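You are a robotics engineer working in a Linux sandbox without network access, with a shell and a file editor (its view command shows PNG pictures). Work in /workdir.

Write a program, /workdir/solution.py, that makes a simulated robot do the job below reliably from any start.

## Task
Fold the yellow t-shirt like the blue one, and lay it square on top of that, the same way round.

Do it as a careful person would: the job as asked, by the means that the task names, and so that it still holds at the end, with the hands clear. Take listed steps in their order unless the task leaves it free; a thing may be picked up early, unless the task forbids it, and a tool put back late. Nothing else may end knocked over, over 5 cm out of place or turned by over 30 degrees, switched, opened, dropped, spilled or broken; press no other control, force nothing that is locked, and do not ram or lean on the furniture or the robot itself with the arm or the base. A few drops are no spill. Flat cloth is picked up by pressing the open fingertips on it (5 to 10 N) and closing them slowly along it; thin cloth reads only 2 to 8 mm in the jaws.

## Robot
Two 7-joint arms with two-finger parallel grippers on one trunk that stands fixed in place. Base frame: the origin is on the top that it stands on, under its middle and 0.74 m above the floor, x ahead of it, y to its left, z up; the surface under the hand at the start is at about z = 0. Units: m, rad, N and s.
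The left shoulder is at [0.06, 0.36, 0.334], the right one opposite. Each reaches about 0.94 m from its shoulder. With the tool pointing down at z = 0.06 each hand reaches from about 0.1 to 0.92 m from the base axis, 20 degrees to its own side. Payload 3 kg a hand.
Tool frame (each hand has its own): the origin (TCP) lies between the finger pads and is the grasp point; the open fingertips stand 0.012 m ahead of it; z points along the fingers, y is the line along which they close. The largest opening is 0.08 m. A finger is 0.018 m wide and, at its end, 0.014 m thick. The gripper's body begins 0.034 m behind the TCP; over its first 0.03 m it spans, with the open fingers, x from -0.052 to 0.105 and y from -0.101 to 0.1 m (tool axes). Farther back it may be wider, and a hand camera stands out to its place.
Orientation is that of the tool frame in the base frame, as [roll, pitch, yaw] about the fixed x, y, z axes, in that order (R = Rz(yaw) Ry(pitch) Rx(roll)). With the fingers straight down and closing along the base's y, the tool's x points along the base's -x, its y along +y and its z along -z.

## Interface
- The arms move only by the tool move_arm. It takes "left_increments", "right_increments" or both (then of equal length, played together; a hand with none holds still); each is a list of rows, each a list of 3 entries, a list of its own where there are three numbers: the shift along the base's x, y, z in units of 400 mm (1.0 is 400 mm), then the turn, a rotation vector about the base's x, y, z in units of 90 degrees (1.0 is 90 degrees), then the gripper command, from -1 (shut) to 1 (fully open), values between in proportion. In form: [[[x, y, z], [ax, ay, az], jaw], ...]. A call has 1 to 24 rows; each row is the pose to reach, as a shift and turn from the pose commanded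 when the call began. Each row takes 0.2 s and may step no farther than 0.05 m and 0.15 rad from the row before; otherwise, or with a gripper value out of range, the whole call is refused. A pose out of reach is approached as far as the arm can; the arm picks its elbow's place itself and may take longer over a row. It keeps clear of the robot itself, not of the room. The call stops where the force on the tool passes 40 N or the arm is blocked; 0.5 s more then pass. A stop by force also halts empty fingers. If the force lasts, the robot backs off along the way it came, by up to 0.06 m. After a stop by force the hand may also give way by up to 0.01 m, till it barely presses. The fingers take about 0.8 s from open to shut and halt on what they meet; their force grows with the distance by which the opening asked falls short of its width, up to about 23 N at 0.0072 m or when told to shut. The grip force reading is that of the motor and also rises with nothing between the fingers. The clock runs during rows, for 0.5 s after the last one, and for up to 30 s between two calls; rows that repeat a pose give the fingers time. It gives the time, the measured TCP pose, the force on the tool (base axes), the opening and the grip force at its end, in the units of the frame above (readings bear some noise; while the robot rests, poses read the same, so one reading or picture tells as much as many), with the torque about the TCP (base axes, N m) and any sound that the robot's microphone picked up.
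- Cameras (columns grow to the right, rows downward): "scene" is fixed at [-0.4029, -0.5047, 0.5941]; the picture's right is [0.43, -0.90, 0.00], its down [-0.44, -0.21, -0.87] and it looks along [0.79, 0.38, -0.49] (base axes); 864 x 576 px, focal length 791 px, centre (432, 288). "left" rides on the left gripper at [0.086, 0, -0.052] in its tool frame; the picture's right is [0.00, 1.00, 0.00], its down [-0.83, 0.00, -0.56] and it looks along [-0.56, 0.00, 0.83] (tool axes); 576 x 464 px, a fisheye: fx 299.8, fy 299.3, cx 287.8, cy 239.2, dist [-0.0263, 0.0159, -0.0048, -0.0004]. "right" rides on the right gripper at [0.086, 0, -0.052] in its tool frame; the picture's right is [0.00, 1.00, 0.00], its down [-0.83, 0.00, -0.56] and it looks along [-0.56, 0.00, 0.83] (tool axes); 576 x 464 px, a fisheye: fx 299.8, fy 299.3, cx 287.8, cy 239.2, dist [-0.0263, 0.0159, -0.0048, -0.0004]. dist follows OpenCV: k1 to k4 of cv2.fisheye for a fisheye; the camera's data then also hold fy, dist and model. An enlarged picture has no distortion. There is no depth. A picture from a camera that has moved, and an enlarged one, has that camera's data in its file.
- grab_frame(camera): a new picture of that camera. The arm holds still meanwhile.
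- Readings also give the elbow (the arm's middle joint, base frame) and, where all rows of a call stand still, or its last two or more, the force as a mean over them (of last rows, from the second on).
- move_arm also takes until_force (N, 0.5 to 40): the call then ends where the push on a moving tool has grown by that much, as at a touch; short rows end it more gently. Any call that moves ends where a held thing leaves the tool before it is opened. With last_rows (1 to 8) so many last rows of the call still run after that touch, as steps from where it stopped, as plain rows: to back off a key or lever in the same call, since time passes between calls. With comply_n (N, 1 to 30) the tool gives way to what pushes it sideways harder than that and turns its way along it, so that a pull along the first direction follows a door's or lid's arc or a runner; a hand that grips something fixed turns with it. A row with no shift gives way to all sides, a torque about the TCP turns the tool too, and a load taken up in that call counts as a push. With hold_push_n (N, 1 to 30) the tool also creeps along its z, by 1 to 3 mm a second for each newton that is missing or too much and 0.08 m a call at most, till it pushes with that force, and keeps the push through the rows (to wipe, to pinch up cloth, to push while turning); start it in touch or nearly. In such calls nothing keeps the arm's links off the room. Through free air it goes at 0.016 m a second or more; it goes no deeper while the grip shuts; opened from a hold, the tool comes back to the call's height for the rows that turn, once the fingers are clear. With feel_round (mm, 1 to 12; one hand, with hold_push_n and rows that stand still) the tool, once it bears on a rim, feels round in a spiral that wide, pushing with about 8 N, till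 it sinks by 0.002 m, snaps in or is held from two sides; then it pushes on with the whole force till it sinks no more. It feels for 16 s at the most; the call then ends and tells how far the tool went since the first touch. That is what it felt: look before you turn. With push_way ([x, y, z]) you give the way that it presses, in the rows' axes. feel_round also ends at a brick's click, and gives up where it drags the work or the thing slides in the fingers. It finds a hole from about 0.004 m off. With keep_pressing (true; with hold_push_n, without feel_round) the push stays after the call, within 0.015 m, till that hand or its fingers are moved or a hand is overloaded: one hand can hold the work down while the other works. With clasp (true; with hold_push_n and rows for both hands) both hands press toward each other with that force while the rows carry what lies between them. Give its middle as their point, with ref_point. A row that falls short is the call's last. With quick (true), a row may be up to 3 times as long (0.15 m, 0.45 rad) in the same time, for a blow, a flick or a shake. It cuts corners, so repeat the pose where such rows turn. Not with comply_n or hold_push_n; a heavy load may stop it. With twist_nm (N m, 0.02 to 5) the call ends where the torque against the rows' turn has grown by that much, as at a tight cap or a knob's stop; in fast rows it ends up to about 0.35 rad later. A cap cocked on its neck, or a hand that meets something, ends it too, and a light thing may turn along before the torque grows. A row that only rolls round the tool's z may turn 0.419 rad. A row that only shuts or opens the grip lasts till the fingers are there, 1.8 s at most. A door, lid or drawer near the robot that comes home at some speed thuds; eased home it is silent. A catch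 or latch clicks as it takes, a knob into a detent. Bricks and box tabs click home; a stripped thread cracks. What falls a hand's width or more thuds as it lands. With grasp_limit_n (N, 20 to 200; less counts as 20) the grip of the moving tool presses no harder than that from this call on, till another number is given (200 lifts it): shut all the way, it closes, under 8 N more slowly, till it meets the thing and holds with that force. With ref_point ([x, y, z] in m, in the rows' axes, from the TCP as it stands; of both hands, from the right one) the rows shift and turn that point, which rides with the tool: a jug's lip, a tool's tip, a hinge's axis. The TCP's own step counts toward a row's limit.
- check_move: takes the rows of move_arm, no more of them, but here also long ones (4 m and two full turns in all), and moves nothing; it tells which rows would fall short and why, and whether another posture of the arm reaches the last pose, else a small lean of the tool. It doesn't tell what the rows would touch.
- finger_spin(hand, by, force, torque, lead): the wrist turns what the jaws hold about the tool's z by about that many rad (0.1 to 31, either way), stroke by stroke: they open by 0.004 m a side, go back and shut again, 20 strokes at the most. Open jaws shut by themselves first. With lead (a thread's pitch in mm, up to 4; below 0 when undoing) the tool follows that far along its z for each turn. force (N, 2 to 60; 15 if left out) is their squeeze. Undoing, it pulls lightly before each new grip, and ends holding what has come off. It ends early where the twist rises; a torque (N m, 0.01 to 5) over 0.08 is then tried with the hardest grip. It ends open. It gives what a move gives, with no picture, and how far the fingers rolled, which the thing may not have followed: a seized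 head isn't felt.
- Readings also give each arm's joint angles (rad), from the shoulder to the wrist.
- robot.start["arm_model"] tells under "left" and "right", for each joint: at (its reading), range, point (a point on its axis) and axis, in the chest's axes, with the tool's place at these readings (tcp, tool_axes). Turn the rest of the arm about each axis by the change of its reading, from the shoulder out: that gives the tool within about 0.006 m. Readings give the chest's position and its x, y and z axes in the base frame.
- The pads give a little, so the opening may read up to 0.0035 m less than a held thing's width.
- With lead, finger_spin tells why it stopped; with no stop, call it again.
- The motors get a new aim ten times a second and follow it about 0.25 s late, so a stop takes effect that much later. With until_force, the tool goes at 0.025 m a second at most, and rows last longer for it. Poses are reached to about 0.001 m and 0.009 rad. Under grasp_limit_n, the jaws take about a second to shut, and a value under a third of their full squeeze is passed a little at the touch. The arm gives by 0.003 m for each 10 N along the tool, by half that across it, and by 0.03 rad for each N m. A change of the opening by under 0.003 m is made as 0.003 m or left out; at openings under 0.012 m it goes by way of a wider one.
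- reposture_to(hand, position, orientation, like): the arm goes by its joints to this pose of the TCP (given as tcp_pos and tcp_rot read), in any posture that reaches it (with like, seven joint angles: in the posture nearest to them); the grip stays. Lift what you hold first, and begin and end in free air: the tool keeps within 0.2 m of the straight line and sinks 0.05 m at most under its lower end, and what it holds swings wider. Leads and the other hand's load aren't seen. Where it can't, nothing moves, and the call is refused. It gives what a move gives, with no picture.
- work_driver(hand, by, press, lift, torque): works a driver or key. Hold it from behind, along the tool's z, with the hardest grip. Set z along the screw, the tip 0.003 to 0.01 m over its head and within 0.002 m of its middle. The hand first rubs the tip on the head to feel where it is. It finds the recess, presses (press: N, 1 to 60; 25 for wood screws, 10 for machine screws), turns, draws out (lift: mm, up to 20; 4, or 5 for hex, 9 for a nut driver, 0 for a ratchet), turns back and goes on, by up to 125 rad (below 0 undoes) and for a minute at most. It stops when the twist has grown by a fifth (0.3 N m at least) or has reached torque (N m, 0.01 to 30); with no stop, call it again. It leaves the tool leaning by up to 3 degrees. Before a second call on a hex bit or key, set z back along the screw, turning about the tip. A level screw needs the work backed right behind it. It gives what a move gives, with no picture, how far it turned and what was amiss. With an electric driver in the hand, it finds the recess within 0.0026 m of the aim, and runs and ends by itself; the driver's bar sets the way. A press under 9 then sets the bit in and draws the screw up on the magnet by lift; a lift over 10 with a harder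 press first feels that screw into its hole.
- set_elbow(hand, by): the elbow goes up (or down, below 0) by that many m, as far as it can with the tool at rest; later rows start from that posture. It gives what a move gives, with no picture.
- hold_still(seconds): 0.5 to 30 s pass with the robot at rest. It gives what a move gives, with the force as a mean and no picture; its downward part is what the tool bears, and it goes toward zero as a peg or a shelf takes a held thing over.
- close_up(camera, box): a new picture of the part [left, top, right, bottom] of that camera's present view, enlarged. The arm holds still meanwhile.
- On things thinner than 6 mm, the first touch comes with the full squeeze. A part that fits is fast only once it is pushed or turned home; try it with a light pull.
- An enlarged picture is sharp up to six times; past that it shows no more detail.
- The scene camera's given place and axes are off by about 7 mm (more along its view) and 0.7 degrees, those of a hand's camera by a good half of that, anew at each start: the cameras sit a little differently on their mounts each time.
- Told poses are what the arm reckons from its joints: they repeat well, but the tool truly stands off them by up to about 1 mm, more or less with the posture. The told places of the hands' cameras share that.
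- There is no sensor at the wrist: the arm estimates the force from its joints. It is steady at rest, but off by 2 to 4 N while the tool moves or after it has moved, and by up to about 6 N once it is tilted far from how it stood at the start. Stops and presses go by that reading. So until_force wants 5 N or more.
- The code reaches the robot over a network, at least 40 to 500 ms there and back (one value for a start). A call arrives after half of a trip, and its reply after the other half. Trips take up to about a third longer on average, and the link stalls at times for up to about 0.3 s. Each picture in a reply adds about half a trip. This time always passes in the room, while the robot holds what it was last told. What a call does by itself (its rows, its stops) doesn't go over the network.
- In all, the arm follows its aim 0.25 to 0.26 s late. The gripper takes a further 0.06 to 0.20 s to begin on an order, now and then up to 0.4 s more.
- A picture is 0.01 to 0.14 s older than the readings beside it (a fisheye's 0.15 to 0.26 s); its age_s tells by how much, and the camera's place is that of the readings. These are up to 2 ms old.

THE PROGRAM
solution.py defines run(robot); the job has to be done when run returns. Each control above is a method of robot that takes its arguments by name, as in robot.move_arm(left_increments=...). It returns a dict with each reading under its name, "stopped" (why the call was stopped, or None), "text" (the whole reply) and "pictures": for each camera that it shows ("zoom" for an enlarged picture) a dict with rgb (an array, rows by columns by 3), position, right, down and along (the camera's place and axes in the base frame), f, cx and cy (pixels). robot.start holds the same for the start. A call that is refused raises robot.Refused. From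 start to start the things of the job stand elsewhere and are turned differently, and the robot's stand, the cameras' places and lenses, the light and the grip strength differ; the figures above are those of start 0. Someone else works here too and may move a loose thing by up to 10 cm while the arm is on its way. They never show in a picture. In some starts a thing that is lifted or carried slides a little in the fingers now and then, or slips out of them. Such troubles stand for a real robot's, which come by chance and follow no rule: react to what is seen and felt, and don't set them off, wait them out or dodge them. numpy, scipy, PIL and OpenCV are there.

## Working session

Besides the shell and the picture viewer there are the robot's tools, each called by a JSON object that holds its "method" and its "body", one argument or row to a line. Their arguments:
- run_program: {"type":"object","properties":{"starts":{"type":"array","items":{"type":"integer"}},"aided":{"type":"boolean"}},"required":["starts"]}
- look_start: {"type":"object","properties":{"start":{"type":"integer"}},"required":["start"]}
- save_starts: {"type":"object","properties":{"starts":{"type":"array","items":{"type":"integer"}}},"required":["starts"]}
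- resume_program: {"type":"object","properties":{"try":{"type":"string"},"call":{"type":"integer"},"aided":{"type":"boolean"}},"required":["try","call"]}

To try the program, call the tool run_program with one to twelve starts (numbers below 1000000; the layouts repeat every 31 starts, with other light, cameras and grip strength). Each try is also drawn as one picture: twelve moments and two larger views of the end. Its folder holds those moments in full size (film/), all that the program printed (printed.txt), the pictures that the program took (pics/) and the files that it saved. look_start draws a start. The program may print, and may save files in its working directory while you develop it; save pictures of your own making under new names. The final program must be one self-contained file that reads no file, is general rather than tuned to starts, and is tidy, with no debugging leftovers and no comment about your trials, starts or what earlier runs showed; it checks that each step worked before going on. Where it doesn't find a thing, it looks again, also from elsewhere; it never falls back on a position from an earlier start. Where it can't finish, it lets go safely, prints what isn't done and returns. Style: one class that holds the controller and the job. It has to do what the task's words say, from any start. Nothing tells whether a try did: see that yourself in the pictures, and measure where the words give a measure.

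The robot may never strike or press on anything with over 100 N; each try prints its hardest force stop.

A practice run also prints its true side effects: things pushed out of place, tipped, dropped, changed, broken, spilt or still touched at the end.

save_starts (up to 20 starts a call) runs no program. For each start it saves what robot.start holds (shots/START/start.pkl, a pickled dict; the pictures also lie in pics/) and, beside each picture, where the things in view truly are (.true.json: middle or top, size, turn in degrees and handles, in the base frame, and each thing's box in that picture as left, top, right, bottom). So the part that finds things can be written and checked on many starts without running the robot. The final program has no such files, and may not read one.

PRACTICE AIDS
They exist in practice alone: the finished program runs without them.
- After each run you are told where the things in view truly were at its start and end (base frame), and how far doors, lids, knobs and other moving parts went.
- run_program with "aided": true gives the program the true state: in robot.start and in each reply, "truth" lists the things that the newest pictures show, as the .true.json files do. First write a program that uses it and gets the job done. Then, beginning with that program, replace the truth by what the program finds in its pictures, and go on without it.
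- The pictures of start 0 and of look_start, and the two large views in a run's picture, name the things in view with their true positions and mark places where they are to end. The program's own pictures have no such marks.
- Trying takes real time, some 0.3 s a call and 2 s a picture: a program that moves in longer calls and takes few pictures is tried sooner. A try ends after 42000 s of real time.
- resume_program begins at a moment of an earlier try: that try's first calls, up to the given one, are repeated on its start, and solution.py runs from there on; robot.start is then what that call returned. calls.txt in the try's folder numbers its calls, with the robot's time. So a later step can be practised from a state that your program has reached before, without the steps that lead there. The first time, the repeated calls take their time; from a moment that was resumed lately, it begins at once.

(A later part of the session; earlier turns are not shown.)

```bash
cd /workdir && cat src/30_cloth.py && cat dev/e18.py
```

```text
    # ------------------------------------------------------------ hands at work

    def at(self, hand, place, height, yaw=None, tilt=0.0, opening=None):
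        """A pose for a hand; yaw and opening stay as they are unless given."""
        now = self.pose[hand]
        return np.array([*place[:2], height, now[3] if yaw is None else yaw, tilt, 0.0,
                         now[6] if opening is None else opening])

    def go(self, route, stiffness, step=0.045):
        """Plan and follow a route whose poses have the same stiffness for both hands."""
        self.follow(self.clear([(route, stiffness)]), step)

    def clear(self, options, detour=False, easy=1.2, patience=1):
        """The planned form of the first easy one of some routes, or else of the easiest."""
        least, best = np.inf, None
        for route, stiffness in options:
            cost, eased = self.plan(route, {h: stiffness for h in route}, detour, patience)
            if cost < least:
                least, best = cost, eased
            if least < easy * len(route) ** 2:
                break
        if best is None:
            raise NoWay("no clear way for the arms")
        return best

    def reach(self, hand, place, least=0.33):
        """How awkward a place on the table is for a hand: 0 where it is neither too near nor too far."""
        radius = np.linalg.norm(np.asarray(place) - self.shoulder(hand), axis=-1)
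        crowding = 0.24 - np.linalg.norm(np.asarray(place) - self.shoulder(OTHER[hand]), axis=-1)
        return np.maximum(0, np.maximum.reduce([least - radius, radius - 0.77, crowding]))

    def between(self, hand, first, last):
        """A pose halfway between two, turned much like the lower one, that keeps away from the hand's shoulder."""
        pose = (first + last) / 2
        pose[3] += 0.35 * (last[3] - first[3]) * np.sign(first[2] - last[2])
        arm = pose[:2] - self.shoulder(hand)
        pose[:2] += unit(arm) * max(0, 0.4 - np.linalg.norm(arm))
        return pose

    def parking(self, places, levels):
        """Routes that raise the hands to look down at places: both at once, or either of them first."""
        route = {}
        for h, pose in self.pose.items():
            risen = np.r_[pose[:2], max(pose[2], min(pose[2] + 0.05, 0.14)), pose[3:]]
            end = self.at(h, places[h], levels[h], yaw=0.0, tilt=0.87 - levels[h], opening=0.08)
            if np.abs(end - pose).max() > 0.025:
                route[h] = [risen, self.between(h, risen, end), end]
        options = [(route, [HOLDING, LOOSE, AIMING])]
        if len(route) == 2:
            options += [({h: poses[:1] * 2 + poses[1:] if h == late else poses + poses[-1:] for h, poses in route.items()},
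                         [HOLDING, LOOSE, LOOSE, AIMING]) for late in HANDS]
        return options

    def park(self, over=None, height=0.52):
        """Raise both hands to look down, each at its half of the table or one of them at a place; gives that hand."""
        low, high = self.walls[2:] + [0.19, -0.19]
        places, near = {h: (0.38, np.clip(0.34 * SIDE[h], low, high)) for h in HANDS}, None
        if over is not None:
            near = HANDS[int(over[1] < np.clip(0, low + 0.42, high - 0.42))]
            places[near] = (np.clip(over[0] + 0.03, 0.36, 0.42), np.clip(over[1], low, high))
            places[OTHER[near]] = (0.38, np.clip(-SIDE[near] * max(0.34, 0.42 - SIDE[near] * over[1]), low, high))
        for attempt in range(3):
            options = self.parking(places, {h: height if h == near else 0.52 for h in HANDS})
            try:
                if options[0][0]:
                    self.follow(self.clear(options, patience=1 + 2 * attempt))
                break
            except NoWay:
                if attempt == 2:
                    raise
                self.free_arms()
        for h in HANDS:
            if abs(self.state[h + "_joint angles"][2]) > 0.5:
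                self.straighten(h, self.pose[h])
        return near

    def free_arms(self):
        """Bring each hand by itself, turned as it may, to open air in front of its shoulder."""
        for h in sorted(HANDS, key=lambda h: -self.pose[h][2]):
            ends = [self.at(h, (x, y * SIDE[h]), z) for x, y, z in product((0.38, 0.3), (0.22, 0.32), (0.4, 0.25))]
            risen = self.at(h, self.pose[h], max(self.pose[h][2], 0.12))
            with suppress(NoWay):
                self.follow(self.clear([({h: [risen, end]}, [LOOSE] * 2) for end in ends]))
                self.straighten(h, self.pose[h])

    def straighten(self, hand, pose):
        """Go to a pose by the joints, with the elbow upright."""
        turn = heading(pose[:2] - self.shoulder(hand)) * -SIDE[hand]
        orientation = Rotation.from_matrix(tool_axes(pose[3:6])).as_euler("xyz")
        with suppress(self.robot.Refused):
            self.read(self.robot.reposture_to(hand=hand, position=pose[:3].tolist(), orientation=orientation.tolist(),
                                              like=[turn, -0.4, 0, 2.0, 0, 2.0, turn]))

    def approach(self, options, **effort):
        """The route for the best of some options, each the hands' grips and ways onward (x, y, z, turn, roll)."""
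        routes = []
        for grips, ways in options:
            route = {}
            for h, grip in grips.items():
                yaw = heading(grip.out) + np.pi / 2
                route[h] = [np.array([*grip.place, height, yaw, 0.0, grip.roll, grip.gap])
                            for height in (max(grip.level, PILE_TOP) + 0.05, grip.level + TIP + 0.004)]
                route[h] += [np.array([*row[:3], yaw + row[3], 0.0, sum(row[4:]), 0.0]) for row in ways.get(h, ())]
            routes.append((route, [LOOSE, HOLDING, PINCHING] + [HOLDING] * (len(route[h]) - 2)))
        try:
            return self.clear(routes, True, **effort)
        except NoWay:
            if any(self.holds(h) for h in HANDS):
                raise
            self.park()
            return self.clear(routes, True, **effort)

    def press(self, route, push=6.0):
        """Go down an approach, and lower the open fingertips till they bear on the cloth or skim the bare table.

        The force reading wavers on a hard top, so a push is also judged by how far the arm gives under it."""
        self.follow({h: poses[:2] for h, poses in route.items()})
        idle = {h: self.state[h + "_ft_force"][2] for h in route}
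        shares = np.linspace(0, 1, 7)[1:, None]
        goals = {h: poses[2] + [0, 0, 0.002, 0, 0, 0, 0] for h, poses in route.items()}
        lowest = {h: 0.0015 + np.abs(tool_axes(goal[3:6])[2]) @ [0.009, goal[6] / 2 + 0.01, TIP] for h, goal in goals.items()}
        gives = {h: 0.0008 * np.linalg.norm(goal[:2] - self.shoulder(h)) for h, goal in goals.items()}
        touched = self.send({h: self.pose[h] + shares * (goals[h] - self.pose[h]) for h in route}, until_force=8)["stopped"]
        if max(self.pose[h][2] - goals[h][2] for h in route) > 0.016:
            raise Trouble("something stands under a hand")
        aims = {h: (self.pose if touched else goals)[h][2] for h in route}
        drops = {h: 0.001 if touched else 0.0042 for h in route}
        for _ in range(8):
            drops = {h: min(drop, self.pose[h][2] - lowest[h]) for h, drop in drops.items()}
            aims = {h: aim - drops.get(h, 0) for h, aim in aims.items()}
            if self.send({h: self.pose[h] - np.outer([0.6, 1.0], drop * np.eye(7)[2]) for h, drop in drops.items()})["stopped"]:
                raise Trouble("a hand met the table too hard")
            pushes = {h: max(self.state[h + "_ft_force"][2] - idle[h], (self.pose[h][2] - aims[h]) / gives[h]) for h in route}
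            self.trace("press", z=np.array([self.pose[h][2] for h in route]) * 1000, push=np.array([self.state[h + "_ft_force"][2] - idle[h] for h in route]), gave=np.array([self.pose[h][2] - aims[h] for h in route]) * 1000)
            drops = {h: np.clip((push - now) * gives[h], -0.0015, 0.003) for h, now in pushes.items()
                     if now > 1.7 * push or now < 0.7 * push and self.pose[h][2] > lowest[h] + 0.0002}
            if not drops:
                return

    def either_hand(self, grip, way):
        """The options for one hand's work, the hand that reaches better first."""
        places = np.vstack([grip.place, way[:, :2]])
        hands = sorted(HANDS, key=lambda h: self.reach(h, places).max() + self.reach(h, grip.place, 0.42) - 0.02 * SIDE[h] * places[:, 1].mean())
        return [({h: grip}, {h: way}) for h in hands]

    def take(self, *options, **effort):
        """Pinch the cloth as in the best of the options; gives the poses of the ways onward."""
        route = self.approach(options, **effort)
        grips = next(grips for grips, _ in options if grips.keys() == route.keys()
                     and all(np.allclose(grips[h].place, route[h][1, :2]) for h in grips))
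        self.press(route)
        rows, steps = {}, int(max(grip.gap for grip in grips.values()) / 0.009)
        for h, grip in grips.items():
            rows[h] = np.tile(self.pose[h], (steps + 2, 1))
            rows[h][:, 6] = np.r_[np.linspace(grip.gap, 0.0125, steps + 1)[1:], 0, 0]
            shares = np.minimum(1 - rows[h][:, 6] / grip.gap, 0.85)
            rows[h][:, :2] -= np.outer(shares * (grip.gap / 2 if grip.anchored else 0.003), grip.out)
        if self.send(rows)["stopped"] and self.send({h: self.pose[h][None] for h in grips})["stopped"]:
            raise Trouble("a hand met the table too hard")
        self.trace("pinched")
        if not all(self.holds(h, grip.least) for h, grip in grips.items()):
            self.put({h: self.pose[h] + np.outer([0, 0.03], [*(grip.anchored * grip.out), 1, 0, 0, 0, 0])
                      for h, grip in grips.items()})
            raise Trouble("a pinch caught too little")
        return {h: poses[3:] for h, poses in route.items()}

    def holds(self, hand, least=ONE_LAYER):
        return self.opening[hand] == 0 and least < self.state[hand + "_width"] < 0.025

    def release(self, hands, opening=0.04):
        self.send({h: np.r_[self.pose[h][:6], opening][None] for h in hands})

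    @staticmethod
    def and_off(way, sweep=0.04):
        """A way with one more row, that far on and 3 cm up, for the hand to leave by."""
        way = np.vstack([way, way[-1]])
        way[-1, :3] += [*(sweep * unit(way[-2, :2] - way[-4, :2])), 0.03]
        return way

    def put(self, route, step=0.025):
        """Follow a route, and open the jaws on its last leg, so that the pinched edge falls forward."""
        self.follow({h: poses[:-1] for h, poses in route.items()}, step)
        shares = np.tile([0, 0, 0.1, 0.45, 0.8, 1.0], (7, 1)).T
        shares[:, 2] **= 3
        rows = {h: self.pose[h] + shares * np.clip(poses[-1] - poses[-2], -0.15, 0.15) for h, poses in route.items()}
        self.send({h: np.column_stack([poses[:, :6], np.full(len(poses), 0.025)]) for h, poses in rows.items()})

    def let_go(self):
        """Bring whatever hangs from the hands down to the table, and open them."""
        high = sorted((h for h in HANDS if self.holds(h) and self.pose[h][2] > 0.1), key=lambda h: abs(self.pose[h][1]))
        for h in HANDS:
            if self.opening[h] < 0.02 and h not in high[:1]:
                self.release([h])
        for h in high[:1]:
            spot = self.free_spot()
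            way = [self.at(h, spot, max(self.pose[h][2], 0.3)), self.at(h, spot - [0.04, 0], 0.08)]
            with suppress(Trouble, self.robot.Refused):
                self.go({h: way}, [LOOSE] * 2)
            self.shirt_at = self.pose[h][:2]
            self.release([h])

    def free_spot(self, lean=0.0):
        """A place on the table that both hands reach well, with free room round it and round a point that far left."""
        spots = np.column_stack([np.full(41, 0.38), np.linspace(-0.2, 0.2, 41)])
        middle = np.clip(0, *(self.walls[2:] + [0.55, -0.55]))
        room = np.minimum(self.room_at(spots), self.room_at(spots + [0, lean]))
        return spots[np.argmax(np.minimum(room, 0.15) - 0.2 * np.abs(spots[:, 1] - middle))]

    def stretch(self, limit):
        """Draw the hands apart, to a limit or till the cloth is taut; gives their distance without the stretch."""
        hand = min(HANDS, key=lambda h: abs(self.pose[h][1]))
        apart = self.pose[hand][:3] - self.pose[OTHER[hand]][:3]
        way = np.r_[limit * unit(apart) - apart, 0, 0, 0, 0]
        self.send({hand: self.pose[hand] + np.outer(np.linspace(0, 1, 7)[1:], way)}, until_force=5)
        self.trace("state", span=np.linalg.norm(self.pose["left"][:3] - self.pose["right"][:3]))
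        if not all(self.holds(h) for h in HANDS):
            raise Mess("the shirt slipped from the fingers")
        return 0.93 * np.linalg.norm(self.pose["left"][:3] - self.pose["right"][:3])

    @staticmethod
    def placed(middles, angles, point):
        """A point, given as ahead and to the left, of each of many things that lie at those places and headings."""
        ahead = along(angles).T
        return middles + point[0] * ahead + point[1] * left_of(ahead)

    def find_spot(self, span, trail, cloth, wanted):
        """Where to lay cloth held by two hands: their middle and the heading in which it trails away from them.

        cloth lists its points as distance outward and to the left, and how far each may lie past the table's edge;
        both hands should reach the point wanted."""
        x, y, angle = (g.ravel() for g in np.meshgrid(np.arange(0.15, 0.4, 0.01), np.arange(-0.6, 0.6, 0.01),
                                                      np.arange(-0.3, 0.31, 0.05)))
        middles = np.column_stack([x, y])
        cost = 0.04 * angle ** 2 + 0.01 * np.abs(y) - 0.1 * np.minimum(x, 0.3)
        cost += 0.4 * sum(self.reach(h, self.placed(middles, angle, wanted)) for h in HANDS)
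        far, right, left = self.table
        for *point, overhang in cloth:
            points = self.placed(middles, angle, point)
            cost += np.maximum(0, 0.035 - self.room_at(points))
            cost += np.maximum(0, points[:, 0] - min(far + overhang, self.walls[1] - 0.05))
        for h in HANDS:
            end, start = (self.placed(middles, angle, (outward, SIDE[h] * span / 2)) for outward in (0.02, trail))
            near, wide = (np.linalg.norm(points - self.shoulder(h), axis=1) for points in (end, start))
            cost += 0.3 * self.reach(h, end) + np.maximum(0, 0.25 - near) + 0.5 * np.maximum(0, wide - 0.74)
            cost += np.maximum(0, start[:, 0] - self.walls[1] + 0.06)
            cost += 2 * np.maximum(0, np.maximum(end[:, 1] - left, right - end[:, 1]) + 0.09)
        best = np.argmin(cost)
        self.trace("spot", x=x[best], y=y[best], angle=angle[best], cost=cost[best])
        return Spot(middles[best], angle[best], cost[best])

    def laying(self, spot, span, depth, turn):
        """The hands' way, as rows of x, y, z, turn, that hangs cloth free and trails it onto the table at a spot."""
        way = {}
        for h in HANDS:
            end = spot.middle + axes_of(spot.heading) @ [0, SIDE[h] * span / 2]
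            first = min(depth + 0.04, (self.walls[1] - 0.06 - end[0]) / np.cos(spot.heading))
            stations = [(first - 0.02, depth + 0.07), (first, depth + 0.015), (0.85 * first, 0.8 * depth), (0.05, 0.04),
                        (0.02, 0.022)]
            way[h] = [(*(end + outward * along(spot.heading)), height, turn) for outward, height in stations]
        return way

    def lay(self, spot, span, depth):
        """Lay down what the two hands hold, and let go."""
        turn = wrap(spot.heading + np.pi / 2 - heading(self.pose["left"][:2] - self.pose["right"][:2]))
        way = self.laying(spot, span, depth, turn)
        route = {h: [self.at(h, row, row[2], self.pose[h][3] + row[3]) for row in way[h]] for h in HANDS}
        route = self.clear([(route, [stiffness] * 5) for stiffness in (HOLDING, LOOSE)])
        self.follow({h: poses[:1] for h, poses in route.items()}, 0.04)
        self.trace("hanging")
        self.follow({h: poses[1:] for h, poses in route.items()}, 0.03)
        self.release(route)


PUSHING = (30.0, 8.0, 60.0)


class P(Dev):
    late = True

    def report(self, tag):
        self.trace('---', tag)
        p = self.find_pile(self.close_look(self.pile.middle))
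        self.trace('seen', pile=np.hstack(p) if p else None, expected=np.hstack(self.pile))
        self.pile = p or self.pile

    def push_pile(self, shift):
        way, distance = unit(shift), np.linalg.norm(shift)
        start = self.pile.middle - (np.abs(way @ axes_of(self.pile.heading)) @ self.pile[2:] / 2 + 0.015) * way
        stations = [(-0.035, 0.08), (-0.03, self.z0), (distance, self.z1), (distance - 0.025, self.z1 + 0.005), (distance - 0.03, 0.1)]
        self.pile = self.pile._replace(middle=self.pile.middle + shift)
        self.room = np.maximum(self.beyond(self.pile, MAP), 0)
        routes = [({h: [self.at(h, start + ahead * way, z, heading(-way), self.tilt, 0.08) for ahead, z in stations]},
                   [LOOSE, HOLDING, PUSHING, PUSHING, HOLDING, HOLDING]) for h in HANDS[::-1]]
        route = self.clear(routes, True, 3.0, 2)
        self.trace('route', {h: np.round(p[:, :6], 2).tolist() for h, p in route.items()})
        self.follow({h: poses[:2] for h, poses in route.items()})
        if self.send({h: self.spread(poses[1:3], [8]) for h, poses in route.items()}, until_force=8)["stopped"]:
            raise Trouble("something stands under a hand")
        h, = route
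        for pose in self.spread(route[h][2:4], [4]):
            self.follow({h: pose[None]}, 0.012)
            self.trace('F', self.state[h + '_ft_force'], self.pose[h][:6])
        self.follow({h: poses[4:] for h, poses in route.items()}, 0.02)

    def slide_pile(self, goal):
        legs = [axis * (axis @ (goal - self.pile.middle)) for axis in axes_of(self.pile.heading).T]
        for leg in sorted(legs, key=lambda leg: -leg[0]):
            if np.linalg.norm(leg) > 0.02:
                self.push_pile(leg)
                self.report('pushed')

    def drag(self, shift, push):
        options = []
        for out in (unit(shift), left_of(unit(shift))):
            grip = Grip(self.pile.middle, out, 0.07, PILE_TOP - 0.003)
            way = np.array([(*(grip.place + shift), PILE_TOP + 0.013, 0), (*(grip.place + shift), PILE_TOP + 0.06, 0)])
            options += self.either_hand(grip, way)
        route = self.approach(options[::2] + options[1::2])
        self.trace('route', {h: np.round(p[:, :6], 2).tolist() for h, p in route.items()})
        self.press(route, push)
        h, = route
        end = np.r_[route[h][3, :2], self.pose[h][2:]]
        for pose in self.spread(np.array([self.pose[h], end]), [3]):
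            self.follow({h: pose[None]}, 0.01)
            self.trace('F', self.state[h + '_ft_force'], self.pose[h][:6])
        self.follow({h: self.pose[h][None] + [0, 0, 0.06, 0, 0, 0, 0]})
        self.pile = self.pile._replace(middle=self.pile.middle + shift)
        self.report('dragged')


def run(robot):
    x = P(robot)
    x.survey()
    x.report('start')
    home = x.pile.middle
    n = x.S % 31
    goal, x.tilt, x.z0, x.z1 = {0: ((.38, -.44), .3, .021, .021), 10: ((.38, -.44), .3, .019, .025), 12: ((.39, -.42), .15, .021, .021),
                                19: ((.39, -.2), .3, .021, .021), 6: ((.39, -.2), .45, .018, .024), 20: ((.39, -.42), .3, .038, .038)}[n]
    try:
        x.drag(np.array(goal) - home, 10)
        x.slide_pile(home)
    except Trouble as e:
        print('TROUBLE', e)
```

```bash
cd /workdir && cat src/40_job.py | head -330
```

```text
    # ---------------------------------------------------------------- looking

    def survey(self):
        """Find the pile and the shirt, from other places too if need be, and map the table."""
        for over in (None, (0.4, 0.1), (0.3, 0.55), (0.3, -0.55)):
            self.park(over)
            pictures = {h: self.photo(h) for h in HANDS}
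            shirt = self.yellow(np.where(MAP[..., 1:] > 0, *(self.top_view(pictures[h], 0.01) for h in HANDS)))
            piles = [(abs(pile.middle[1] - self.pose[h][1]), pile) for h in HANDS if (pile := self.find_pile(pictures[h]))]
            if piles:
                self.pile = min(piles, key=lambda found: found[0])[1]
            if shirt.any() and (piles or self.pile and self.beyond(self.pile, MAP[shirt]).min() < 0):
                self.shirt_at = MAP[shirt].mean(0)
                self.map_table(pictures)
                self.trace("survey", table=self.table, walls=self.walls, pile=np.hstack(self.pile), shirt=self.shirt_at)
                return
        raise Trouble("the yellow shirt or the blue one is not to be seen")

    def close_look(self, place):
        """A sharp picture from above a place."""
        hand = self.park(place)
        self.trace("look", hand=hand)
        return self.robot.close_up(camera=hand, box=[108, 20, 468, 380])["pictures"]["zoom"]

    def look(self, height=0.004):
        """A sharp picture of the shirt, and its patch on the map."""
        for _ in range(3):
            picture, expected = self.close_look(self.shirt_at), self.shirt_at
            view = self.top_view(picture, height)
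            mask = self.yellow(view)
            self.trace("view", view=view)
            if not mask.any():
                self.survey()
                continue
            self.shirt_at = MAP[mask].mean(0)
            if np.linalg.norm(self.shirt_at - expected) < 0.1:
                return picture, mask
        raise Trouble("the shirt is not to be seen whole")

    def within(self, mask, point, inset):
        """The point of a patch nearest to one given that lies inset from its rim and clear of the table's edge."""
        points = MAP[(ndimage.distance_transform_edt(mask) * CELL >= inset) & (MAP[..., 0] < self.table[0] - 0.025)]
        if not len(points):
            raise Trouble("no part of the shirt lies where it can be pinched")
        return points[np.argmin(np.linalg.norm(points - point, axis=1))]

    def corner_near(self, mask, point, way):
        """The shirt's corner that points that way near a point."""
        near = mask & (np.linalg.norm(MAP - point, axis=2) < 0.045) & (MAP[..., 0] < self.table[0])
        return self.tip_of(near, way)[0] if near.any() else point

    # ------------------------------------------------------------ spreading out

    def hang_length(self, hand):
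        """How far the shirt hangs below a hand, as the other hand's camera sees it; a short bundle is above its view."""
        picture, top = self.photo(OTHER[hand]), self.pose[hand][:3]
        across = np.r_[left_of(unit(top[:2] - picture["position"][:2])), 0]
        drop, aside = np.meshgrid(np.arange(0, top[2] + 0.03, CELL), np.arange(-0.2, 0.2, CELL), indexing="ij")
        mask = self.yellow(self.sample(picture, top + aside[..., None] * across - drop[..., None] * [0, 0, 1]))
        if not self.holds(hand):
            raise Trouble("the shirt does not hang from the hand")
        return min(drop[mask].max(initial=0.26), 0.52)

    def take_lowest(self, hand):
        """Let the shirt hang from a hand, sweep its lowest end onto the table and pinch that with the other hand."""
        other, side = OTHER[hand], SIDE[hand]
        spot = self.free_spot(side * 0.06)
        held, idle = self.pose[hand], self.pose[other]
        watch = self.at(other, spot + [0.02, -side * 0.3], 0.34, side * np.pi / 2, tilt=-0.3, opening=0.08)
        aside = self.at(other, (max(idle[0], 0.36), -side * max(-side * idle[1], -side * watch[1])), max(idle[2], 0.32))
        yaw = np.clip(held[3] * -side, 0.0, 2.0) * -side
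        self.go({hand: [self.at(hand, 0.7 * held[:2] + 0.3 * spot, max(0.3, held[2])), self.at(hand, spot, 0.55, yaw)],
                 other: [aside, watch]}, [LOOSE, HOLDING])
        length = self.hang_length(hand)
        self.trace("state", length=length)
        trailing = ((0.0, -0.07, length + 0.03), (0.02, 0.22, length - 0.075), (0.03, 0.31, length - 0.21))
        following = ((-0.34, 0.33, -0.1), (-0.1, 0.27, 0.2), (-0.02, 0.24, 0.25))
        self.go({hand: [self.at(hand, spot + [x, side * y], max(z, 0.1)) for x, y, z in trailing],
                 other: [self.at(other, spot + [0.02, side * y], z, tilt=tilt) for y, z, tilt in following]},
                [LOOSE, LOOSE, HOLDING], 0.035)
        view = self.top_view(self.photo(other), 0.004)
        mask = self.yellow(view) & (np.linalg.norm(MAP - spot, axis=2) < 0.23)
        if not mask.any():
            raise Trouble("the shirt's end did not reach the table")
        tip, out = self.tip_of(mask, [0, -side])
        self.trace("tip", view=view, points=[tip])
        self.take(({other: Grip(tip - 0.018 * out, left_of(out), 0.04, anchored=False)}, {}))
        return length

    def hand_over_hand(self, hand, from_corner):
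        """Work on to a cuff and the opposite hem corner, and lay the shirt down from those."""
        for turn in range(6):
            if self.take_lowest(hand) > 0.42 and (turn or from_corner):
                middle = 1.5 * self.free_spot()[1]
                self.go({h: [self.at(h, self.pose[h], 0.15 + self.pose[h][2] / 2),
                             self.at(h, (0.42, middle + SIDE[h] * 0.2), 0.37)] for h in HANDS}, [LOOSE, HOLDING])
                span = self.stretch(0.53)
                if span > 0.46 - 0.012 * turn:
                    cloth = [(0, left, 0) for left in np.linspace(-span, span, 5) / 2]
                    cloth += [(outward, side * left, -0.03) for outward, left in ((0.23, 0.1), (0.17, 0.18)) for side in (1, -1)]
                    spot = self.find_spot(span, 0.29, cloth, (0.26, 0))
                    self.lay(spot, span - 0.01, 0.26)
                    self.shirt_at = spot.middle + 0.1 * along(spot.heading)
                    return
            self.release([hand], 0.07)
            hand = OTHER[hand]
        raise Trouble("the shirt does not come to hang by its corners")

    def pick_up(self, mask, choices):
        """Pinch an end of the shirt by the first choice of hand and heading, or by a handier one; gives the hand."""
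        free = mask & (self.beyond(self.pile, MAP) > 0.04)

        def grip_at(angle):
            if free.sum() < 400:
                return Grip(self.within(mask, self.pile.middle, 0.02), along(angle), 0.05, PILE_TOP + 0.01, False)
            tip, out = self.tip_of(free, along(angle))
            return Grip(self.within(mask, tip - 0.018 * out, 0.005), left_of(out), 0.05, 0.002, False)

        def cost(option):
            hand, grip = option
            return (self.reach(hand, grip.place, 0.42) + max(0, 0.06 - self.room_at(grip.place)[0])
                    + max(0, grip.place[0] - self.table[0] + 0.04)
                    + (option is not options[0]) * (0.025 + 0.01 * self.chance.random()))

        options = [(hand, grip_at(angle)) for hand, angle in choices]
        hand, = self.take(*(({hand: grip}, {}) for hand, grip in sorted(options, key=cost)[:6]))
        return hand

    def shake_out(self):
        """Pick the shirt up by any end and get it by two opposite corners."""
        self.survey()
        _, mask = self.look(0.012)
        stacked = self.beyond(self.pile, self.shirt_at) < 0
        first = "right" if stacked and self.neck_side() < 0 else "left"
        hand = self.pick_up(mask, [(first, -0.7), *product(HANDS, np.arange(0, 6.2, 0.5))])
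        self.hand_over_hand(hand, from_corner=False)

    def side_spot(self, neck):
        """The spot for the shirt laid down from one side, with its neck to the left (1) or right (-1)."""
        cloth = [(outward, neck * left, -0.03) for outward in (0, 0.08, 0.16, 0.235)
                 for left in (-0.197, -0.09, 0.02, 0.12, 0.22)]
        return self.find_spot(0.37, 0.33, cloth + [(0.325, neck * 0.118, 0.025)], (0.06, -neck * 0.19))

    def neck_side(self):
        """Whether the flat shirt's neck had better lie to the left (1) or to the right (-1), or either will do (0)."""
        gain = self.side_spot(-1).cost - self.side_spot(1).cost
        return int(np.sign(gain)) * (abs(gain) > 0.02)

    def turn_over(self, shoulder, hem):
        """Lift the shirt by a shoulder and the hem on that side, and trail it down with that side nearest."""
        neck = np.sign(shoulder.place[1] - hem.place[1])
        grips = dict(zip(HANDS, (shoulder, hem)[::int(neck)]))
        spot = self.side_spot(neck)
        apart = grips["left"].place - grips["right"].place
        turn = wrap(spot.heading + np.pi / 2 - heading(apart))
        way = self.laying(spot, min(np.linalg.norm(apart), 0.34), 0.34, turn)
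        for h in HANDS:
            way[h].insert(0, (*(0.6 * grips[h].place + 0.4 * np.array(way[h][0][:2])), 0.2, 0.4 * turn))
        self.follow({h: poses[:2] for h, poses in self.take((grips, way)).items()})
        self.lay(spot, self.stretch(0.395), 0.34)
        self.shirt_at = spot.middle + 0.13 * along(spot.heading)

    def seam_grip(self, lie, mask, point, least=BOTH_LAYERS):
        """A pinch along the shirt's top edge, at a depth and side."""
        place = self.within(mask, lie.collar + point @ lie.frame, 0.012)
        return Grip(place, lie.frame[1], 0.04, anchored=False, least=least)

    def open_out(self):
        """From the slanting lie, lift the far shoulder and its hem corner; from any other, try a corner not yet held.

        A shirt whose hem corner is bunched, or would end out of one hand's reach, is taken up by its far sleeve."""
        for _ in range(6):
            self.survey()
            _, mask = self.look()
            lie = self.fit_slanting(mask)
            hem_depth, hem_side, _, end_side = lie.shape[:4]
            neck = -int(np.sign(lie.frame[0, 1]))
            wanted = self.neck_side() or neck
            neck_hand, hem_hand = HANDS[::wanted]
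            overhang = (lie.corners[-2] - lie.collar) @ lie.frame[1] - SHOULDER_GRIP[1]
            self.trace("slanting", shape=lie.shape, error=lie.error, neck=neck, wanted=wanted, over=overhang, lines=[lie.corners])
            if lie.error > 0.01 or end_side > -0.1 or overhang > 0.13:
                hand, way = (neck_hand, neck) if end_side > -0.16 else (hem_hand, -0.7 * wanted)
                self.hand_over_hand(self.pick_up(mask, [(hand, 0.8 * way), (hand, way)]), lie.error < 0.018)
            elif neck != wanted or np.hypot(hem_depth, hem_side) < 0.42:
                self.take(({neck_hand: self.seam_grip(lie, mask, SLEEVE_GRIP, ONE_LAYER)}, {}))
                self.hand_over_hand(neck_hand, True)
            else:
                tip, out = self.tip_of(mask, unit(lie.corners[0] - lie.corners[-1]))
                hem = Grip(tip - 0.018 * out, left_of(out), 0.045, anchored=False)
                self.turn_over(self.seam_grip(lie, mask, SHOULDER_GRIP), hem)
                self.face_up = 0.0
                return
        raise Mess("the shirt does not lie spread between its corners")

    def lay_flat(self):
        """Turn the shirt over till it lies flat on its face with the near side folded in; gives how it lies.

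        Each turn changes the face, so what the neckline shows is added up over all looks."""
        far_lengths = [LENGTH]
        for _ in range(7):
            picture, mask = self.look()
            lie = self.fit_flat(mask)
            front = self.neckline(picture, lie.collar, lie.frame, 0.004, (0.8, 1.3), 8)[0]
            near_top, near_hem, far_pit, far_hem, near_length, far_length, _, _ = lie.shape
            self.trace("lie", shape=lie.shape, error=lie.error, front=front, lines=[lie.corners])
            self.face_up += front - 0.42
            far_lengths.append(far_length)
            if lie.error > 0.016 or near_top + far_pit < 0.17 or max(far_lengths[-2:]) < 0.398:
                break
            clean = lie.error < 0.006 and min(near_length, far_length) > 0.408
            if clean and self.face_up < 0 and 0.07 < near_top < 0.094 and 0.205 < near_hem + far_hem < 0.25:
                return lie, mask
            shoulder, out = self.seam_grip(lie, mask, CREASE_GRIP), unit(lie.corners[1] - lie.corners[0])
            corner = self.corner_near(mask, lie.corners[1], out + lie.frame[0])
            hem = self.within(mask, corner - 0.07 * out - (0.017 + 0.022 * self.failures) * lie.frame[0], 0.011)
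            self.trace("grips", points=[shoulder.place, hem])
            self.turn_over(shoulder, Grip(hem, out, 0.04, anchored=False, least=BOTH_LAYERS))
            self.face_up, self.failures = -self.face_up, 0
        raise Mess("the shirt does not come to lie flat")

    # ------------------------------------------------------------------ folding

    def fold_side(self):
        """With the shirt flat on its face, fold the far hem corner and sleeve in to the blue shirt's width."""
        lie, mask = self.lay_flat()
        down = unit(lie.corners[0] - lie.corners[-1])
        out = left_of(down) * np.sign(lie.frame[1] @ left_of(down))
        top = lie.collar + [0.03, WIDTH / 2] @ lie.frame
        crease = unit(lie.corners[0] + WIDTH * out - top)
        out = unit(out - (out @ crease) * crease)
        corner = self.corner_near(mask, lie.corners[1], out + down)
        pair = [Grip(self.within(mask, lie.corners[4], 0.016), out, 0.032),
                Grip(self.within(mask, corner - 0.009 * out - 0.012 * down, 0.006), out, 0.032)]
        grips, way = dict(zip(HANDS, sorted(pair, key=lambda grip: -grip.place[1]))), {}
        for h, grip in grips.items():
            held = grip.place - grip.gap / 2 * out
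            radius = (held - top) @ out
            height, tug = (0.03, 0.005 * out - 0.004 * down) if grip is pair[0] else (0.022, 0.006 * out)
            way[h] = self.and_off([(*(held - radius * (1 - c) * out - tug * (c < 0)), height + s * max(radius, 0.02), 0)
                                   for c, s in ((0.55, 0.55), (0.0, 0.9), (-0.65, 0.55), (-1.0, 0.0))])
        self.trace("fold", points=[g.place for g in pair], lines=[[top, top + 0.4 * crease]])
        self.put(self.take((grips, way)))
        self.collar = heading(-down)

    def tuck_in(self):
        """Fold in what still sticks out at the strip's sides; gives the strip and its patch."""
        for _ in range(4):
            _, mask = self.look(0.006)
            strip = self.fit_box(mask, self.collar)
            rim, across = self.outline(mask), along(strip.heading + np.pi / 2)
            aside = (rim - strip.middle) @ across
            tip, over = rim[np.argmax(np.abs(aside))], np.abs(aside).max() - strip.width / 2
            self.trace("strip", box=np.hstack(strip), over=over, lines=[self.rim_of(strip)])
            past = np.max((strip.middle - rim) @ along(strip.heading)) - strip.length / 2
            self.trace("past", past=past)
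            if not (0.402 < strip.length < 0.45 and 0.15 < strip.width < 0.184 and past < 0.018):
                break
            if over < 0.015:
                return strip, mask
            out = across * np.sign((tip - strip.middle) @ across)
            grip = Grip(self.within(mask, tip - 0.007 * out, 0.006), out, 0.026)
            held = grip.place - 0.013 * out
            travel = (held - strip.middle) @ out - strip.width / 2 + np.clip(1.7 * over, 0.04, 0.09)
            way = self.and_off([(*(held - share * travel * out), 0.033 + rise * travel, 0)
                                for share, rise in ((0.15, 0.2), (0.45, 0.35), (0.8, 0.2), (1.0, 0.0))])
            self.put(self.take(*self.either_hand(grip, way)))
        raise Mess("the shirt's sides are not folded in neatly")

    def end_grips(self, mask, out, bite, least):
        """Two pinches, the left one first, through all layers of the end that lies along out; and how deep they reach."""
        ends = self.end_of(MAP[mask], out)
        inner = (ends @ out).min() - bite
        gaps = np.minimum(ends @ out - inner + 0.008, 0.08)
        return [Grip(end + (inner + gap / 2 - end @ out) * out, out, gap, 0.14 * bite, True, 0.11, least)
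                for end, gap in zip(ends, gaps)], inner

    def fold_in_half(self):
        """Carry the strip's hem over to its collar, having drawn it in till both hands reach that far."""
        strip, mask = self.tuck_in()
        out = -along(strip.heading)
        pair, inner = self.end_grips(mask, out, 0.025 + 0.007 * self.failures, 0.0023)
        rest = self.end_of(MAP[mask], -out)
        landing = rest.mean(0) + max(0.011, 0.433 - strip.length) * out - [0.006, 0]
        radius, aside = (inner - landing @ out) / 2, (landing - (pair[0].place + pair[1].place) / 2) @ left_of(out)
        pulls = np.maximum(abs(landing[1]) - np.array([0.175, 0.21, 0.245, 0.275]), 0.0) / abs(out[1])
        crease = landing + (radius + 0.01) * out + np.outer([-0.09, 0, 0.09], left_of(out))
        rooms = {pull: min(self.room_at(crease + pull * out).min(), 0.025) for pull in pulls}
        options = []
        for order, pull in product((1, -1), [pull for pull, room in rooms.items() if room > max(rooms.values()) - 0.01]):
            stations = [(0.3 * pull - 0.015, 0.075, 0), (pull + min(pull, 0.028) - 0.045, 0.13, 0)]
            stations += [(pull - (1 - c) * radius, 0.03 + s * radius, (1 - c) / 2)
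                         for c, s in ((-0.1, 0.86), (-0.55, 0.58), (-0.9, 0.2), (-1.0, 0.0))]
            grips = dict(zip(HANDS[::order], pair))
            options.append((grips, {h: self.and_off([(*(grip.place + (ahead - grip.gap / 2) * out + share * aside * left_of(out)),
                                                      height, 0) for ahead, height, share in stations])
                                    for h, grip in grips.items()}))
        self.trace("half", landing=landing, radius=radius, points=[*(g.place for g in pair), *rest])
        route = self.take(*options[:5], easy=3.0)
        rest += np.mean([route[h][-2, :2] for h in HANDS], 0) - landing
        shift = np.zeros(2)
        for first in (0, 1, 1):
            for poses in route.values():
                poses[1, :2] -= (shift @ out) * out
            self.follow({h: poses[first:3] for h, poses in route.items()}, 0.03)
            if not all(self.holds(h) for h in HANDS):
                raise Mess("the shirt slipped from the fingers")
            shift = self.end_shift(rest, -out)
            if shift @ out > -0.018:
                break
        route = {h: poses[3:] + np.outer([0.6, 1, 1, 1], np.r_[shift, np.zeros(5)]) for h, poses in route.items()}
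        self.put(self.clear([(route, [HOLDING] * 4)]))
        self.shirt_at, self.collar = rest.mean(0) + shift + 0.1 * out, heading(-out)

    def end_shift(self, expected, way):
        """How far the strip's end on the table lies from where it is expected, as the hands' cameras see it."""
        shifts = []
        for h in HANDS:
            view = self.top_view(self.photo(h), 0.01)
            window = Box(expected.mean(0), heading(way), 0.26, 0.3)
            points = MAP[self.yellow(view) & (self.beyond(window, MAP) < 0)]
            if len(points) > 1500:
                ends = self.end_of(points, way)
                self.trace("hem", view=view, shift=np.mean(ends - expected, 0), spans=np.linalg.norm([ends[0] - ends[1], expected[0] - expected[1]], axis=1), points=[*expected, *ends])
                if abs(np.diff(ends - expected, axis=0)[0] @ left_of(way)) < 0.02:
                    shifts.append(np.mean(ends - expected, 0))
        if not shifts:
            return np.zeros(2)
        return np.clip(np.mean(shifts, 0), -0.06, 0.06)
```

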